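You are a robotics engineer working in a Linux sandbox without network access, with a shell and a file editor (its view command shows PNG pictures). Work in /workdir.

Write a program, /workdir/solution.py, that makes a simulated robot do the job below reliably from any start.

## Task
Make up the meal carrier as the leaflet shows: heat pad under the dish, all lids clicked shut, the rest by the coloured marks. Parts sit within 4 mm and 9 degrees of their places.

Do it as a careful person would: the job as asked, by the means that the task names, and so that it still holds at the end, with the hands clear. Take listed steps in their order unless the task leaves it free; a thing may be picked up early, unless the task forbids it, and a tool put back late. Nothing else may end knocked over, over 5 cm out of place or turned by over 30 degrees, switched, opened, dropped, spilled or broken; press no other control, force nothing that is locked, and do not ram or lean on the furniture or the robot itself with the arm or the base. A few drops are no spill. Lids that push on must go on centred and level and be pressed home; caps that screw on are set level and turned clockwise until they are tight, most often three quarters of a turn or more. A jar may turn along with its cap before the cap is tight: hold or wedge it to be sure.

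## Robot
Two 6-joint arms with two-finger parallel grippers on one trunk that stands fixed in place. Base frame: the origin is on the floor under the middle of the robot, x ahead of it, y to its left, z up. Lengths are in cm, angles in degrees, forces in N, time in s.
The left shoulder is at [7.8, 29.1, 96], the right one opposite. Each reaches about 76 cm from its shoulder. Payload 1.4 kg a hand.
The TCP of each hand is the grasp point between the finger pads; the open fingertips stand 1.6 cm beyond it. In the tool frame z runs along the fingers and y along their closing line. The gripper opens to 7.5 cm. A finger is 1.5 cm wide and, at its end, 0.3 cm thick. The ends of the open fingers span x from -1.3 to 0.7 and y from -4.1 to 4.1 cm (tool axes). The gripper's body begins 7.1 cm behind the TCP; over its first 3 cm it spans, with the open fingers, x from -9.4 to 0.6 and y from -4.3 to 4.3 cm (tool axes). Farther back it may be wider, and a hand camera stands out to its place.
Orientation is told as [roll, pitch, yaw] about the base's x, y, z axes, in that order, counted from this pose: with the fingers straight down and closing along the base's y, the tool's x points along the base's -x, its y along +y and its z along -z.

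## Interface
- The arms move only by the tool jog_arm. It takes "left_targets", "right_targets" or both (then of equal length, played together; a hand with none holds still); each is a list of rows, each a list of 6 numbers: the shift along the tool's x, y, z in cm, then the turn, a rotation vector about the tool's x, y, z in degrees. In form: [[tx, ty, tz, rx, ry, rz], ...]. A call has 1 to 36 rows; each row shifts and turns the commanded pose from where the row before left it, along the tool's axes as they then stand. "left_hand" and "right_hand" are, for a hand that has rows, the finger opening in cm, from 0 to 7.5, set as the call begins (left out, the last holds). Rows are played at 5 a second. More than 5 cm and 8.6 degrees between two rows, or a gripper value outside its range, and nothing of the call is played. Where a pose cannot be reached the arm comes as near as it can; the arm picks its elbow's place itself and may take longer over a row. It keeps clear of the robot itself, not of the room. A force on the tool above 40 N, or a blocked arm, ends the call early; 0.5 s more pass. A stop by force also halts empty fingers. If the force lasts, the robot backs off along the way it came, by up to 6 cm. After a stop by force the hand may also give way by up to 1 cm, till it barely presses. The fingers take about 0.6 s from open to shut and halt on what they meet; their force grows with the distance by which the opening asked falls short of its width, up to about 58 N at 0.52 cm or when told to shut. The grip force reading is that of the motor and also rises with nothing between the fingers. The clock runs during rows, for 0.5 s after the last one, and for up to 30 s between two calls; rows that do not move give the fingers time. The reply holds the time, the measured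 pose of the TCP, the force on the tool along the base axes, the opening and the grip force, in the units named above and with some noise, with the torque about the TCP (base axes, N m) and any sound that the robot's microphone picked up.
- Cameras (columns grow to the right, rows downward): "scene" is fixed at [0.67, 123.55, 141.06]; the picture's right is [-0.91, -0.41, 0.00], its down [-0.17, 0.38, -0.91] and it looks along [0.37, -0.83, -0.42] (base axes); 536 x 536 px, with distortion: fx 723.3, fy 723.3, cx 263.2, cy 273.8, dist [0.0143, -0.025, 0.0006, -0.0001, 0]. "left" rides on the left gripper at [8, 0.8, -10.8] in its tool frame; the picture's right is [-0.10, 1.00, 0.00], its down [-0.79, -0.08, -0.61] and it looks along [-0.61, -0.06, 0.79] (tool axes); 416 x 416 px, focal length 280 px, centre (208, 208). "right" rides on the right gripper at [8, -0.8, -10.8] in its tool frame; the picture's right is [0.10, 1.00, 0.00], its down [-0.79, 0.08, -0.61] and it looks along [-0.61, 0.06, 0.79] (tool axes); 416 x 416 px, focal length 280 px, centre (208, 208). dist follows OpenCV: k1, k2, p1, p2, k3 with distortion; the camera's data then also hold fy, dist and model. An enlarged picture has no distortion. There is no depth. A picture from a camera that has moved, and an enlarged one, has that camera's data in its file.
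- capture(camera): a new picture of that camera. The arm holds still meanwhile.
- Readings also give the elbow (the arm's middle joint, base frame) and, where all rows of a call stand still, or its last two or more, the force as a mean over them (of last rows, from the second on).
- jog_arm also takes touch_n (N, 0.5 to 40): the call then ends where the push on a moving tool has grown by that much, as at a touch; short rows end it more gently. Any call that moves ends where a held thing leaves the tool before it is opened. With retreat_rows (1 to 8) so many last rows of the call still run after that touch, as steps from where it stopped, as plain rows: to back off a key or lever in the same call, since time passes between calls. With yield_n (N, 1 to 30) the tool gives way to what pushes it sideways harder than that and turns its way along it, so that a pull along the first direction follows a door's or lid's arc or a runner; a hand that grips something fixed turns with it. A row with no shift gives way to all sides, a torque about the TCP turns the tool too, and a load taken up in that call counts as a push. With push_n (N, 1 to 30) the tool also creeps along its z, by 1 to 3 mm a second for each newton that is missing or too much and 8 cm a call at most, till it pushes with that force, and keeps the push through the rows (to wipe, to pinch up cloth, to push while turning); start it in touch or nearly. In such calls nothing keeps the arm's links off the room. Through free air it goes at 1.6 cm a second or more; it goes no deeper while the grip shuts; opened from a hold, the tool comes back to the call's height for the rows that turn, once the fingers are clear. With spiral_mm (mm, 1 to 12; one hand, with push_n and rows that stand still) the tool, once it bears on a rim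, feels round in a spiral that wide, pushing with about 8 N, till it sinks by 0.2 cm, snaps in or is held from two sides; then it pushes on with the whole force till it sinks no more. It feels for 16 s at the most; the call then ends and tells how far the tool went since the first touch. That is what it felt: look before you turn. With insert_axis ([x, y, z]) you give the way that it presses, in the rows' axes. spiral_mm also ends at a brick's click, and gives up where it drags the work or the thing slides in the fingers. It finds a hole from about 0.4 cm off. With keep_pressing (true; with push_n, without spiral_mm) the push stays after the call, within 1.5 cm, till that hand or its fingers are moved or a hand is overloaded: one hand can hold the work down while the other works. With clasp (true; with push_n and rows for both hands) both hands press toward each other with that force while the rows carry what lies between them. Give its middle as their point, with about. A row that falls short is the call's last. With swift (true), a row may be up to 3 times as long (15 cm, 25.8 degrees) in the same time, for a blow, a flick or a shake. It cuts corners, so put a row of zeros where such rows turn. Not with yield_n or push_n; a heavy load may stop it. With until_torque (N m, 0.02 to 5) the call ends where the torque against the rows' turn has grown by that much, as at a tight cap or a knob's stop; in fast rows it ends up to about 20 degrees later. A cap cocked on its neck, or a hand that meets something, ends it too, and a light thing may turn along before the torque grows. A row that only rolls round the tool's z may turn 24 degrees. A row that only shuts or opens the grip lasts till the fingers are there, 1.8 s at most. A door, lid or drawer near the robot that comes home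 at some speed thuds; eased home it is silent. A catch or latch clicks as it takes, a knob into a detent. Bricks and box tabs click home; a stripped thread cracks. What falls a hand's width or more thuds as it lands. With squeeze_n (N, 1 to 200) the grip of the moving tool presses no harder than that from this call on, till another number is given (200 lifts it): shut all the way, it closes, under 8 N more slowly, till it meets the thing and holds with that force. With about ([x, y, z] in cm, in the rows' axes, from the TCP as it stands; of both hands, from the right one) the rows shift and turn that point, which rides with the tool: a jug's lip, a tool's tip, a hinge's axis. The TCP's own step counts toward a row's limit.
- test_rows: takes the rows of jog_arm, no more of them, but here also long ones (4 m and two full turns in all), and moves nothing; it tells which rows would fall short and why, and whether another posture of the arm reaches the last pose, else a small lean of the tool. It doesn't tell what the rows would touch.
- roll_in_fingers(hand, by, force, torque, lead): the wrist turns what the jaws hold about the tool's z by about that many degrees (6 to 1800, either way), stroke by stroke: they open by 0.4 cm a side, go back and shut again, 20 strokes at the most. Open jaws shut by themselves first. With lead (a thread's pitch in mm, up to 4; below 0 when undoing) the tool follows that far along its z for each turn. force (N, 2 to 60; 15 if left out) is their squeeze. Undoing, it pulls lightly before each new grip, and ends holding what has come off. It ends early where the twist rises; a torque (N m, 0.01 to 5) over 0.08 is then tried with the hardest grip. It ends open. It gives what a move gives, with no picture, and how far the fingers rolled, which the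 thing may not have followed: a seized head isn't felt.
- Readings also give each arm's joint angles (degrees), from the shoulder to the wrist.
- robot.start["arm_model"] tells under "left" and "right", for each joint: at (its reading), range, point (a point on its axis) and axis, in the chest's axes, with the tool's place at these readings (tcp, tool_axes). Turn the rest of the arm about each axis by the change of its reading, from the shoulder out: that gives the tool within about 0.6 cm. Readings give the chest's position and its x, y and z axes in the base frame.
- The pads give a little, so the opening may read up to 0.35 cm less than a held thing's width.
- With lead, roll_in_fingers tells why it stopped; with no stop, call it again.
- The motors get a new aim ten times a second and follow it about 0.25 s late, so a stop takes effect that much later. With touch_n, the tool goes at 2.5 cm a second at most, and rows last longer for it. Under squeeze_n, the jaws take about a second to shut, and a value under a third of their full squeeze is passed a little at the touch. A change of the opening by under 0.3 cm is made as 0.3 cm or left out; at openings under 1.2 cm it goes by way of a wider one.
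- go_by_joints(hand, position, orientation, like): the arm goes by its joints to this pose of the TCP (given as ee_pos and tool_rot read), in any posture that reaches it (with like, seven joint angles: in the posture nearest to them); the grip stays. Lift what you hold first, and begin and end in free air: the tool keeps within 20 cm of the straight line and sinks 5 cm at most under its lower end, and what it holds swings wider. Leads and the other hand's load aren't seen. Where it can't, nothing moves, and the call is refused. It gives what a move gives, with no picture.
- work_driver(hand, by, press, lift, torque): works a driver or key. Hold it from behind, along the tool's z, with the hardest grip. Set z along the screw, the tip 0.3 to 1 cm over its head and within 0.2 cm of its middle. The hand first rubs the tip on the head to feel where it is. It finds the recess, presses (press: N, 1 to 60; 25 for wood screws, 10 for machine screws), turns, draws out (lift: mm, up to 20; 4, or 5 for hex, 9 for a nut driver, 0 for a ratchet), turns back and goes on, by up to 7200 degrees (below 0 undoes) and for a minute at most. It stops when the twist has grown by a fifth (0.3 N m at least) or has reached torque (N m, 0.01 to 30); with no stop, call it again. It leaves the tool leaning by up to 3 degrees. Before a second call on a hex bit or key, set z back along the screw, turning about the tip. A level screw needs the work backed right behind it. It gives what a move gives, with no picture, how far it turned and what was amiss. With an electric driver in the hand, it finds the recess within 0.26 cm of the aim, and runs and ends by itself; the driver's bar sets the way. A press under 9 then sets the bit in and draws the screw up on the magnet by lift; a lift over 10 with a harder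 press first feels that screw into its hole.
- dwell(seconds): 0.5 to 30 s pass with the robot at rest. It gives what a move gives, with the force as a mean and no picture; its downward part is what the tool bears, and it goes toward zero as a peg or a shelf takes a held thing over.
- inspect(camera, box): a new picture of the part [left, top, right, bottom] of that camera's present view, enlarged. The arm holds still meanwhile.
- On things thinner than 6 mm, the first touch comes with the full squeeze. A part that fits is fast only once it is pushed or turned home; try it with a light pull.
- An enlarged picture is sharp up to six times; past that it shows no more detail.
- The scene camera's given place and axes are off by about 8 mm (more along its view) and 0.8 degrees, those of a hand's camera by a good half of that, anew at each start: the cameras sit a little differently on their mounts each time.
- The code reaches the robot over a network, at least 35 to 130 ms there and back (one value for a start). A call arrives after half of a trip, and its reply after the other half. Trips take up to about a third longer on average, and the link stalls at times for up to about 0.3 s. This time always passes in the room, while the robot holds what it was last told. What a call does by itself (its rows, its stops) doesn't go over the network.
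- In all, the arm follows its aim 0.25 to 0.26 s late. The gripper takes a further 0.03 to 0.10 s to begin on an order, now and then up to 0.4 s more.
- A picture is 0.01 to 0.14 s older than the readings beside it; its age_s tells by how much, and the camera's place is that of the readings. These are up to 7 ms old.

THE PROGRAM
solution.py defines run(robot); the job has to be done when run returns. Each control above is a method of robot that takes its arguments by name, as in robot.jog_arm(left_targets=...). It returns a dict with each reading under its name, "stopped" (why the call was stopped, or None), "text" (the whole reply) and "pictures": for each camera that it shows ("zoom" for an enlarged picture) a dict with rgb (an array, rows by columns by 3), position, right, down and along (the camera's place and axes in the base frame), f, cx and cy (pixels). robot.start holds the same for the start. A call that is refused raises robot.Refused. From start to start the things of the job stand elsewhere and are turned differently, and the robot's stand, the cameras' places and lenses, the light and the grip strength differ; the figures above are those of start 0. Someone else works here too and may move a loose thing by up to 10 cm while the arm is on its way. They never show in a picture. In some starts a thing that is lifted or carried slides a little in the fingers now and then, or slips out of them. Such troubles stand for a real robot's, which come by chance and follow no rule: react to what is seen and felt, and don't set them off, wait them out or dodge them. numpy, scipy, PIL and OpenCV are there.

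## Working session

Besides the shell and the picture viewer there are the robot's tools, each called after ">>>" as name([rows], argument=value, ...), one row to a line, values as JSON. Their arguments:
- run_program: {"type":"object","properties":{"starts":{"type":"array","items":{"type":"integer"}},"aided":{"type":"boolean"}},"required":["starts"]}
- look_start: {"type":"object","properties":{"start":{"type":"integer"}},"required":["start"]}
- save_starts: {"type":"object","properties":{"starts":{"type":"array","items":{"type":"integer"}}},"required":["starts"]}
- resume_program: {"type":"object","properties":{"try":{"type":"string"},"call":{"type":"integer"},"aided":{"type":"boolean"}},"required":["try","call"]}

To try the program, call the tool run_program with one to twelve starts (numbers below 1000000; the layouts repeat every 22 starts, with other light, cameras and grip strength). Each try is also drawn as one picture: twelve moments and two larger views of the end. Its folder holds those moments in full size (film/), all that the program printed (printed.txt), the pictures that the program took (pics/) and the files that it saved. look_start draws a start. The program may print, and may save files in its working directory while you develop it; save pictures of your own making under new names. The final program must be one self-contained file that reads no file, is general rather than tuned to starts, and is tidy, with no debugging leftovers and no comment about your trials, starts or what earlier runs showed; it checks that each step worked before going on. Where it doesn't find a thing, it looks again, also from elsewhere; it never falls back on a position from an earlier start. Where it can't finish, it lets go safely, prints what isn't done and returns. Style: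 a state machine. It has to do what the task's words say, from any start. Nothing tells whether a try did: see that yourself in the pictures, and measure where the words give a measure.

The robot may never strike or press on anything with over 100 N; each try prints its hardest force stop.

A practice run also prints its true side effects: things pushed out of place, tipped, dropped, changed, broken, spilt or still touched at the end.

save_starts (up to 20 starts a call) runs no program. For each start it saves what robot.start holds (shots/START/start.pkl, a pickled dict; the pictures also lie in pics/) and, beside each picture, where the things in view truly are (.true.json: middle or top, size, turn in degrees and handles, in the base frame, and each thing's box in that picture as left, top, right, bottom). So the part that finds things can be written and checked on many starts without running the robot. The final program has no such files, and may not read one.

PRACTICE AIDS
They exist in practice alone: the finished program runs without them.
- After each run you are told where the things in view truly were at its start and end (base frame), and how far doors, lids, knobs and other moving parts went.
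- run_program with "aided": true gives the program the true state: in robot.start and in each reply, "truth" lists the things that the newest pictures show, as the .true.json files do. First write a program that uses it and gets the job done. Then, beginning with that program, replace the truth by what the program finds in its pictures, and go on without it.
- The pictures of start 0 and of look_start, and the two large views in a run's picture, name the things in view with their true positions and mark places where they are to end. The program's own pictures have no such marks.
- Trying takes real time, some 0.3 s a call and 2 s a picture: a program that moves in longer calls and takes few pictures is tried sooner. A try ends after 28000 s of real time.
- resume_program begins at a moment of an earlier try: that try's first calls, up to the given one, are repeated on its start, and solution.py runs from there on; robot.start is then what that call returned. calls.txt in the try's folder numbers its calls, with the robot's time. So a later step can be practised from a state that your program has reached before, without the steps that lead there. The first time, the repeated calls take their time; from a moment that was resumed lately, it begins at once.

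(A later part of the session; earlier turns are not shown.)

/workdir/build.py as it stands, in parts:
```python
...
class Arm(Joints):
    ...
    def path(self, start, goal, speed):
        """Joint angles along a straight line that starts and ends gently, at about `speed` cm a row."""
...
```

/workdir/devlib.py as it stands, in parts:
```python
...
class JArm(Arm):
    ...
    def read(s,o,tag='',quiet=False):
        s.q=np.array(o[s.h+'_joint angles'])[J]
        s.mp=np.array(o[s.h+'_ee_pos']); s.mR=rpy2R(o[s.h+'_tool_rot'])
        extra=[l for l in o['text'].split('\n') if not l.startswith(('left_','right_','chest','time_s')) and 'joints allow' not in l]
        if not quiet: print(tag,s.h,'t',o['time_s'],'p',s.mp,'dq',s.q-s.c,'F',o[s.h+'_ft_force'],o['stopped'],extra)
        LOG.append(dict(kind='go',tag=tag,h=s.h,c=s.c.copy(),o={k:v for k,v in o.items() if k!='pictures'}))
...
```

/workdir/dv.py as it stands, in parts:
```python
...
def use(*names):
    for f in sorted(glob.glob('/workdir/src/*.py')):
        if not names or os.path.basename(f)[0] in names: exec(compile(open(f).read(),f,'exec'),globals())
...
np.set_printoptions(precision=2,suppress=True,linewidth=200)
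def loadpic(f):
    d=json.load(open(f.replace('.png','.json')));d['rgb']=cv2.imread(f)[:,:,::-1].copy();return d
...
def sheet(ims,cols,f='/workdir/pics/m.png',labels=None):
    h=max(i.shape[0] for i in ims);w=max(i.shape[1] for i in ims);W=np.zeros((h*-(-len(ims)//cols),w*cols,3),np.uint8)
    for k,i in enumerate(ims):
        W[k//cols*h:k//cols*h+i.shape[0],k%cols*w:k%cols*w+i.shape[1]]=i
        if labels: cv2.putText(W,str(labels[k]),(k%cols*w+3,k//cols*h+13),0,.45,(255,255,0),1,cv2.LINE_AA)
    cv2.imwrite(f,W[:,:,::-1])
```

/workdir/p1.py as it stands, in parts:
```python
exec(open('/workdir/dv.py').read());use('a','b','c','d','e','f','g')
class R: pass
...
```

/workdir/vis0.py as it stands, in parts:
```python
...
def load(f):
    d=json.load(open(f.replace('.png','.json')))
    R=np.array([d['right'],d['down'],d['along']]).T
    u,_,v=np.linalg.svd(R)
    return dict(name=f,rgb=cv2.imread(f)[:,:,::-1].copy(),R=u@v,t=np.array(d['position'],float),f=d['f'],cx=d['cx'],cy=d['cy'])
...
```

>>> run_program(starts=[0,1,5,8,10,13])

```text
start 0: the program ran to its end; ended at 84 s after 50 calls; force stops 0; side effects: none; picture: runs/012_start0/film.png
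truly, at the start (base frame, cm): meal carrier middle [51.8, 5.4, 77.8], turned -91.0 degrees; heat pad middle [64.5, 34.6, 77.2], turned -88.0 degrees; dinner dish middle [43.8, 33.9, 78.7], turned -88.0 degrees; finger roll middle [62.3, 46.9, 78.4], turned -88.0 degrees; easy grip fork middle [46.7, 48.7, 77.4], turned 2.0 degrees; easy grip spoon middle [46.9, 43.5, 77.4], turned 2.0 degrees; soup pot middle [48.9, -27.6, 78.9], turned -91.0 degrees; pea pot middle [48.8, -35.9, 78.9], turned -91.0 degrees; custard pot middle [49.0, -19.3, 78.9], turned -91.0 degrees; feeding cup middle [57.1, -36.0, 80.4], turned -91.0 degrees; drinking straw middle [64.5, -36.8, 83.1], turned -91.0 degrees; butter portion middle [56.5, -18.7, 77.3], turned -91.0 degrees; jam portion middle [63.3, -18.8, 77.3], turned -91.0 degrees; little salt pot middle [60.4, -23.0, 78.6], turned -91.0 degrees; little pepper pot middle [64.6, -26.0, 78.6], turned -91.0 degrees; diet peg middle [64.6, -31.3, 78.3], turned -91.0 degrees
truly, at the end (base frame, cm): meal carrier middle [51.8, 5.4, 77.8], turned -91.0 degrees; heat pad middle [64.5, 34.6, 77.2], turned -88.0 degrees; dinner dish middle [43.8, 33.9, 78.7], turned -88.0 degrees; finger roll middle [62.3, 46.9, 78.4], turned -88.0 degrees; easy grip fork middle [46.7, 48.7, 77.4], turned 2.0 degrees; easy grip spoon middle [46.9, 43.5, 77.4], turned 2.0 degrees; soup pot middle [48.9, -27.6, 78.9], turned -91.0 degrees; pea pot middle [48.8, -35.9, 78.9], turned -91.0 degrees; custard pot middle [49.0, -19.3, 78.9], turned -91.0 degrees; feeding cup middle [57.1, -36.0, 80.4], turned -91.0 degrees; drinking straw middle [64.5, -36.8, 83.1], turned -91.0 degrees; butter portion middle [56.5, -18.7, 77.3], turned -91.0 degrees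; little salt pot middle [60.4, -23.0, 78.6], turned -91.0 degrees; little pepper pot middle [64.6, -26.0, 78.6], turned -91.0 degrees; diet peg middle [64.6, -31.3, 78.3], turned -91.0 degrees; dish lid middle [55.1, 34.3, 77.8], turned -88.0 degrees
left [ 0.15  0.08  0.42 -1.63  1.79  1.33  0.02  0.04 -0.03 -0.04  0.06  0.02  0.17 -0.    0.5  -1.57 -0.5  -0.43  0.11 -0.13  0.65 -0.03  0.   -0.03  0.02 -0.05  0.04  0.01  0.03 -0.02  0.01 -0.03  0.05] [0.89 0.95 0.99] [ 0.05 -0.28  0.05 -0.31 -0.17  0.13] [0.27 1.84 1.03 1.18 1.22 0.95] 23.397320985794067
[(303, 307), (91, 92), (0, 0), (522, 567)]
right [-0.12 -0.34  0.52 -0.4   0.79  0.78 -0.    0.07 -0.03 -0.05 -0.07  0.02  0.34 -0.01  0.35 -0.07 -0.46 -0.44 -0.07 -0.03  0.6  -0.07  0.03 -0.   -0.04  0.02 -0.09  0.03 -0.04  0.02 -0.04 -0.02 -0.04] [0.83 0.84 0.87] [ 0.1   0.02 -0.7   0.16  0.01 -0.  ] [0.32 1.93 0.84 1.41 1.12 0.87] 59.477070569992065
[(456, 465), (100, 101), (0, 0), (560, 573)]
71.96229863166809

start 1: the program ran to its end; ended at 91 s after 52 calls; force stops 0; side effects: none; picture: runs/012_start1/film.png
truly, at the start (base frame, cm): meal carrier middle [48.2, 16.0, 77.8], turned -91.0 degrees; heat pad middle [60.3, 43.7, 77.2], turned -91.0 degrees; dinner dish middle [39.6, 44.1, 78.7], turned -91.0 degrees; finger roll middle [58.7, 56.1, 78.4], turned -91.0 degrees; easy grip fork middle [43.3, 58.8, 77.4], turned -1.0 degrees; easy grip spoon middle [43.2, 53.6, 77.4], turned -1.0 degrees; soup pot middle [45.4, -17.0, 78.9], turned -91.0 degrees; pea pot middle [45.3, -25.3, 78.9], turned -91.0 degrees; custard pot middle [45.5, -8.7, 78.9], turned -91.0 degrees; feeding cup middle [53.6, -25.4, 80.4], turned -91.0 degrees; drinking straw middle [61.0, -26.2,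 83.1], turned -91.0 degrees; butter portion middle [53.0, -8.1, 77.3], turned -91.0 degrees; jam portion middle [59.8, -8.2, 77.3], turned -91.0 degrees; little salt pot middle [56.9, -12.3, 78.6], turned -91.0 degrees; little pepper pot middle [61.0, -15.4, 78.6], turned -91.0 degrees; diet peg middle [61.1, -20.7, 78.3], turned -91.0 degrees
truly, at the end (base frame, cm): meal carrier middle [48.2, 16.0, 77.8], turned -91.0 degrees; heat pad middle [60.3, 43.7, 77.2], turned -91.0 degrees; dinner dish middle [39.6, 44.1, 78.7], turned -91.0 degrees; finger roll middle [58.7, 56.1, 78.4], turned -91.0 degrees; easy grip fork middle [43.3, 58.8, 77.4], turned -1.0 degrees; easy grip spoon middle [43.2, 53.6, 77.4], turned -1.0 degrees; soup pot middle [45.4, -17.0, 78.9], turned -91.0 degrees; pea pot middle [45.3, -25.3, 78.9], turned -91.0 degrees; custard pot middle [45.5, -8.7, 78.9], turned -91.0 degrees; feeding cup middle [53.6, -25.4, 80.4], turned -91.0 degrees; drinking straw middle [61.0, -26.2, 83.1], turned -91.0 degrees; butter portion middle [53.0, -8.1, 77.3], turned -91.0 degrees; jam portion middle [59.8, -8.2, 77.3], turned -91.0 degrees; little salt pot middle [56.9, -12.3, 78.6], turned -91.0 degrees; little pepper pot middle [61.0, -15.4, 78.6], turned -91.0 degrees; diet peg middle [61.1, -20.7, 78.3], turned -91.0 degrees
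left [-1.61 -0.08 -0.15  3.49 -2.58 -3.45  0.03 -0.    0.03  0.01 -0.08  0.04 -0.05 -0.06  0.6   3.64  1.2   1.    0.06 -0.08 -1.31 -0.02 -0.01 -0.05 -0.18 -0.13 -0.04  0.04 -0.    0.01 -0.06 -0.06  0.06] [0.81 0.83 0.86] [-0.01 -0.21 -0.25 -0.05 -0.03 -0.12] [0.36 1.69 1.15 1.32 1.14 0.79] 23.929994106292725
[(346, 350), (93, 94), (0, 0), (552, 638)]
right [ 2.45  1.31 -3.15  5.21 -1.09  0.47 -0.27 -0.   -0.16 -0.12  0.01 -0.03  0.01 -0.05  1.48  2.58  0.3   0.8  -0.01 -0.02 -1.83 -0.13  0.1  -0.03  0.05  0.09 -0.31  0.09 -0.02 -0.04 -0.04  0.03 -0.07] [0.98 0.99 1.02] [-0.02 -0.65  0.28 -0.21  0.04 -0.02] [0.45 1.85 0.6  1.76 1.2  0.99] 64.72214698791504
[(432, 444), (82, 85), (0, 0), (518, 548)]
77.8941752910614

start 5: the program ran to its end; ended at 89 s after 52 calls; force stops 0; side effects: none; picture: runs/012_start5/film.png
truly, at the start (base frame, cm): meal carrier middle [48.2, 8.9, 77.8], turned -91.0 degrees; heat pad middle [60.3, 36.6, 77.2], turned -91.0 degrees; dinner dish middle [39.6, 37.0, 78.7], turned -91.0 degrees; finger roll middle [58.7, 49.0, 78.4], turned -91.0 degrees; easy grip fork middle [43.3, 51.7, 77.4], turned -1.0 degrees; easy grip spoon middle [43.2, 46.5, 77.4], turned -1.0 degrees; soup pot middle [45.4, -24.1, 78.9], turned -91.0 degrees; pea pot middle [45.3, -32.4, 78.9], turned -91.0 degrees; custard pot middle [45.5, -15.8, 78.9], turned -91.0 degrees; feeding cup middle [53.6, -32.5, 80.4], turned -91.0 degrees; drinking straw middle [61.0, -33.3, 83.1], turned -91.0 degrees; butter portion middle [53.0, -15.2, 77.3], turned -91.0 degrees; jam portion middle [59.8, -15.3, 77.3], turned -91.0 degrees; little salt pot middle [56.9, -19.4, 78.6], turned -91.0 degrees; little pepper pot middle [61.0, -22.5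, 78.6], turned -91.0 degrees; diet peg middle [61.1, -27.8, 78.3], turned -91.0 degrees
truly, at the end (base frame, cm): meal carrier middle [48.2, 8.9, 77.8], turned -91.0 degrees; heat pad middle [60.3, 36.6, 77.2], turned -91.0 degrees; dinner dish middle [39.6, 37.0, 78.7], turned -91.0 degrees; finger roll middle [58.7, 49.0, 78.4], turned -91.0 degrees; easy grip fork middle [43.3, 51.7, 77.4], turned -1.0 degrees; easy grip spoon middle [43.2, 46.5, 77.4], turned -1.0 degrees; soup pot middle [45.4, -24.1, 78.9], turned -91.0 degrees; pea pot middle [45.3, -32.4, 78.9], turned -91.0 degrees; custard pot middle [45.5, -15.8, 78.9], turned -91.0 degrees; feeding cup middle [53.6, -32.5, 80.4], turned -91.0 degrees; drinking straw middle [61.0, -33.3, 83.1], turned -91.0 degrees; butter portion middle [53.0, -15.2, 77.3], turned -91.0 degrees; jam portion middle [59.8, -15.3, 77.3], turned -91.0 degrees; little salt pot middle [56.9, -19.4, 78.6], turned -91.0 degrees; little pepper pot middle [61.0, -22.5, 78.6], turned -91.0 degrees; diet peg middle [61.1, -27.8, 78.3], turned -91.0 degrees
left [ 0.95  0.23  0.25 -0.88 -0.2   0.78 -0.    0.03 -0.01 -0.02  0.03  0.04  0.17 -0.02  0.47 -0.72 -0.26  0.02  0.15 -0.12 -0.17 -0.02  0.   -0.02 -0.01 -0.05  0.03  0.01  0.01  0.01  0.   -0.04  0.04] [0.96 0.96 1.02] [-0.05 -0.23 -0.11 -0.23 -0.06  0.  ] [0.39 1.75 1.22 1.2  1.39 1.03] 23.507370710372925
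[(275, 283), (70, 71), (0, 0), (475, 521)]
right [ 0.24 -0.07  0.54 -0.07  0.62  0.1  -0.16  0.13 -0.12 -0.03 -0.07  0.03  0.3  -0.16  0.34  0.43 -0.11  0.2  -0.12 -0.13  0.03 -0.04 -0.01 -0.02  0.19 -0.08  0.04  0.01 -0.06 -0.03 -0.04 -0.02 -0.1 ] [1.1  1.07 1.12] [ 0.01 -0.49 -0.6  -0.12  0.04 -0.07] [0.45 1.84 0.81 1.04 1.02 1.07] 65.31083059310913
[(541, 555), (91, 92), (0, 0), (545, 590)]
78.52236652374268

start 8: the program ran to its end; ended at 86 s after 50 calls; force stops 0; side effects: none; picture: runs/012_start8/film.png
truly, at the start (base frame, cm): meal carrier middle [51.8, 5.4, 77.8], turned -91.0 degrees; heat pad middle [63.8, 33.1, 77.2], turned -91.0 degrees; dinner dish middle [43.1, 33.5, 78.7], turned -91.0 degrees; finger roll middle [62.3, 45.5, 78.4], turned -91.0 degrees; easy grip fork middle [46.8, 48.2, 77.4], turned -1.0 degrees; easy grip spoon middle [46.7, 43.0, 77.4], turned -1.0 degrees; soup pot middle [48.9, -27.6, 78.9], turned -91.0 degrees; pea pot middle [48.8, -35.9, 78.9], turned -91.0 degrees; custard pot middle [49.0, -19.3, 78.9], turned -91.0 degrees; feeding cup middle [57.1, -36.0, 80.4], turned -91.0 degrees; drinking straw middle [64.5, -36.8, 83.1], turned -91.0 degrees; butter portion middle [56.5, -18.7, 77.3], turned -91.0 degrees; jam portion middle [63.3, -18.8, 77.3], turned -91.0 degrees; little salt pot middle [60.4, -23.0, 78.6], turned -91.0 degrees; little pepper pot middle [64.6, -26.0, 78.6], turned -91.0 degrees; diet peg middle [64.6, -31.3, 78.3], turned -91.0 degrees
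truly, at the end (base frame, cm): meal carrier middle [51.8, 5.4, 77.8], turned -91.0 degrees; heat pad middle [63.8, 33.1, 77.2], turned -91.0 degrees; dinner dish middle [43.1, 33.5, 78.7], turned -91.0 degrees; finger roll middle [62.3, 45.5, 78.4], turned -91.0 degrees; easy grip fork middle [46.8, 48.2, 77.4], turned -1.0 degrees; easy grip spoon middle [46.7, 43.0, 77.4], turned -1.0 degrees; soup pot middle [48.9, -27.6, 78.9], turned -91.0 degrees; pea pot middle [48.8, -35.9, 78.9], turned -91.0 degrees; custard pot middle [49.0, -19.3, 78.9], turned -91.0 degrees; feeding cup middle [57.1, -36.0, 80.4], turned -91.0 degrees; drinking straw middle [64.5, -36.8, 83.1], turned -91.0 degrees; butter portion middle [56.5, -18.7, 77.3], turned -91.0 degrees; jam portion middle [63.3, -18.8, 77.3], turned -91.0 degrees; little salt pot middle [60.4, -23.0, 78.6], turned -91.0 degrees; little pepper pot middle [64.6, -26.0, 78.6], turned -91.0 degrees; diet peg middle [64.6, -31.3, 78.3], turned -91.0 degrees
left [ 0.42  0.4  -0.04  2.21 -1.56  0.34  0.02  0.04 -0.02 -0.01 -0.03  0.02  0.18 -0.02  0.57  1.83 -0.3   1.01  0.08 -0.05  0.17 -0.03  0.02 -0.04 -0.02  0.04 -0.05  0.01  0.03  0.    0.02 -0.02  0.03] [0.82 0.84 0.92] [-0.14 -0.1  -0.24  0.   -0.02 -0.08] [0.2  1.78 0.99 1.3  1.18 0.94] 23.755586624145508
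[(297, 303), (85, 86), (0, 0), (533, 587)]
right [-0.27 -0.02 -0.01 -0.02 -0.96 -2.13 -0.03  0.08 -0.01 -0.03 -0.04  0.01  0.28 -0.04  0.3  -0.21  0.49 -0.06 -0.04 -0.02 -1.57 -0.05  0.01  0.    0.04  0.04 -0.09  0.03 -0.03  0.02 -0.03 -0.05 -0.08] [0.76 0.8  0.87] [ 0.06  0.23 -0.62  0.28 -0.    0.  ] [0.36 1.88 0.66 1.36 1.19 1.04] 60.02865529060364
[(455, 467), (91, 92), (0, 0), (551, 579)]
73.39695072174072

start 10: the program ran to its end; ended at 85 s after 50 calls; force stops 0; side effects: none; picture: runs/012_start10/film.png
truly, at the start (base frame, cm): meal carrier middle [51.8, 5.4, 77.8], turned -91.0 degrees; heat pad middle [63.8, 33.1, 77.2], turned -91.0 degrees; dinner dish middle [43.1, 33.5, 78.7], turned -91.0 degrees; finger roll middle [62.2, 45.5, 78.4], turned -91.0 degrees; easy grip fork middle [46.8, 48.2, 77.4], turned -1.0 degrees; easy grip spoon middle [46.7, 43.0, 77.4], turned -1.0 degrees; soup pot middle [48.9, -27.6, 78.9], turned -91.0 degrees; pea pot middle [48.8, -35.9, 78.9], turned -91.0 degrees; custard pot middle [49.0, -19.3, 78.9], turned -91.0 degrees; feeding cup middle [57.1, -36.0, 80.4], turned -91.0 degrees; drinking straw middle [64.5, -36.8, 83.1], turned -91.0 degrees; butter portion middle [56.5, -18.7, 77.3], turned -91.0 degrees; jam portion middle [63.3, -18.8, 77.3], turned -91.0 degrees; little salt pot middle [60.4, -22.9, 78.6], turned -91.0 degrees; little pepper pot middle [64.6, -26.0, 78.6], turned -91.0 degrees; diet peg middle [64.6, -31.3, 78.3], turned -91.0 degrees
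truly, at the end (base frame, cm): meal carrier middle [51.8, 5.4, 77.8], turned -91.0 degrees; heat pad middle [63.8, 33.1, 77.2], turned -91.0 degrees; dinner dish middle [43.1, 33.5, 78.7], turned -91.0 degrees; finger roll middle [62.2, 45.5, 78.4], turned -91.0 degrees; easy grip fork middle [46.8, 48.2, 77.4], turned -1.0 degrees; easy grip spoon middle [46.7, 43.0, 77.4], turned -1.0 degrees; soup pot middle [48.9, -27.6, 78.9], turned -91.0 degrees; pea pot middle [48.8, -35.9, 78.9], turned -91.0 degrees; custard pot middle [49.0, -19.3, 78.9], turned -91.0 degrees; feeding cup middle [57.1, -36.0, 80.4], turned -91.0 degrees; drinking straw middle [64.5, -36.8, 83.1], turned -91.0 degrees; butter portion middle [56.5, -18.7, 77.3], turned -91.0 degrees; jam portion middle [63.3, -18.8, 77.3], turned -91.0 degrees; little salt pot middle [60.4, -22.9, 78.6], turned -91.0 degrees; little pepper pot middle [64.6, -26.0, 78.6], turned -91.0 degrees; diet peg middle [64.6, -31.3, 78.3], turned -91.0 degrees
left [-0.77  0.36 -0.03  3.41  0.05 -0.47 -0.01  0.02 -0.03 -0.02 -0.07  0.02  0.17 -0.01  0.4   2.53 -0.84  1.3  -0.04  0.03  0.2  -0.02  0.02 -0.03  0.12  0.04 -0.09  0.01  0.02  0.   -0.   -0.   -0.02] [0.95 0.98 1.05] [-0.06 -0.29 -0.05 -0.23 -0.01 -0.2 ] [0.33 1.77 0.95 1.49 1.23 0.85] 23.738134384155273
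[(326, 332), (90, 91), (0, 0), (531, 588)]
right [ 1.39 -0.24  0.23  0.26 -1.99  1.31 -0.07  0.13 -0.08 -0.04 -0.02 -0.    0.36 -0.05  0.21 -0.14  0.26 -0.11 -0.11 -0.12  0.32 -0.05  0.05 -0.   -0.06 -0.08 -0.13  0.03 -0.04 -0.   -0.05 -0.05 -0.07] [0.89 0.94 1.03] [ 0.09 -0.05 -0.41 -0.02  0.1  -0.01] [0.28 1.94 0.89 1.37 1.11 0.93] 61.619874715805054
[(547, 563), (130, 131), (0, 0), (655, 704)]
74.73235559463501

start 13: the program ran to its end; ended at 90 s after 52 calls; force stops 0; side effects: none; picture: runs/012_start13/film.png
truly, at the start (base frame, cm): meal carrier middle [48.2, 8.9, 77.8], turned -91.0 degrees; heat pad middle [60.3, 36.6, 77.2], turned -91.0 degrees; dinner dish middle [39.6, 37.1, 78.7], turned -91.0 degrees; finger roll middle [58.7, 49.0, 78.4], turned -91.0 degrees; easy grip fork middle [43.2, 51.7, 77.4], turned -1.0 degrees; easy grip spoon middle [43.2, 46.5, 77.4], turned -1.0 degrees; soup pot middle [45.4, -24.1, 78.9], turned -91.0 degrees; pea pot middle [45.3, -32.4, 78.9], turned -91.0 degrees; custard pot middle [45.5, -15.8, 78.9], turned -91.0 degrees; feeding cup middle [53.6, -32.5, 80.4], turned -91.0 degrees; drinking straw middle [61.0, -33.2, 83.1], turned -91.0 degrees; butter portion middle [53.0, -15.2, 77.3], turned -91.0 degrees; jam portion middle [59.8, -15.2, 77.3], turned -91.0 degrees; little salt pot middle [56.9, -19.4, 78.6], turned -91.0 degrees; little pepper pot middle [61.0, -22.4, 78.6], turned -91.0 degrees; diet peg middle [61.1, -27.7, 78.3], turned -91.0 degrees
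truly, at the end (base frame, cm): meal carrier middle [48.2, 8.9, 77.8], turned -91.0 degrees; heat pad middle [60.3, 36.6, 77.2], turned -91.0 degrees; dinner dish middle [39.6, 37.1, 78.7], turned -91.0 degrees; finger roll middle [58.7, 49.0, 78.4], turned -91.0 degrees; easy grip fork middle [43.2, 51.7, 77.4], turned -1.0 degrees; easy grip spoon middle [43.2, 46.5, 77.4], turned -1.0 degrees; soup pot middle [45.4, -24.1, 78.9], turned -91.0 degrees; pea pot middle [45.3, -32.4, 78.9], turned -91.0 degrees; custard pot middle [45.5, -15.8, 78.9], turned -91.0 degrees; feeding cup middle [53.6, -32.5, 80.4], turned -91.0 degrees; drinking straw middle [61.0, -33.2, 83.1], turned -91.0 degrees; butter portion middle [53.0, -15.2, 77.3], turned -91.0 degrees; jam portion middle [59.8, -15.2, 77.3], turned -91.0 degrees; little salt pot middle [56.9, -19.4, 78.6], turned -91.0 degrees; little pepper pot middle [61.0, -22.4, 78.6], turned -91.0 degrees; diet peg middle [61.1, -27.7, 78.3], turned -91.0 degrees
left [-0.58  0.04  0.28 -1.8   2.26 -0.13  0.02  0.03 -0.03 -0.03  0.05  0.1   0.27  0.02  0.52 -1.72 -0.24 -0.6   0.06 -0.1  -0.12 -0.03 -0.02 -0.02  0.03 -0.12  0.08  0.03  0.01  0.01 -0.02 -0.04  0.05] [0.97 1.   1.04] [ 0.02 -0.24 -0.29  0.1  -0.03 -0.02] [0.36 1.77 1.14 1.1  1.14 1.02] 23.574827671051025
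[(336, 340), (102, 104), (0, 0), (556, 600)]
right [-0.86 -0.86  2.08 -3.26  0.68  3.74 -0.21  0.26 -0.22 -0.1  -0.12  0.01  0.47 -0.35  0.45 -1.42 -0.54 -0.58 -0.11 -0.07  4.3  -0.    0.05 -0.05 -0.   -0.07 -0.07  0.19 -0.12 -0.11 -0.05  0.05 -0.17] [1.05 1.03 1.04] [ 0.18 -0.21 -0.42 -0.11 -0.02  0.07] [0.24 1.83 0.9  0.94 1.28 1.1 ] 65.30286240577698
[(493, 508), (114, 115), (0, 0), (524, 580)]
78.41792821884155
```

```bash
cd /workdir; cat > dev.py <<'EOF'
import sys,pickle,time,json,glob,os
sys.path.insert(0,'/workdir')
from build import *
import build
np.set_printoptions(precision=2,suppress=True,linewidth=200)
_s=open('/workdir/dv.py').read();exec(_s[_s.index('def loadpic'):])
EOF
python3 - <<'EOF'
from dev import *
ims=[]
for s in (1,8):
    W,V=pickle.load(open(f'runs/012_start{s}/sv.pkl','rb'))
    ims+=[v.rgb.clip(0,255).astype(np.uint8)[:330] for v in V['right']]
ims+=[v.rgb.clip(0,255).astype(np.uint8)[:330] for v in V['left']]
sheet(ims,4)
EOF
```

```text
(no output)
```

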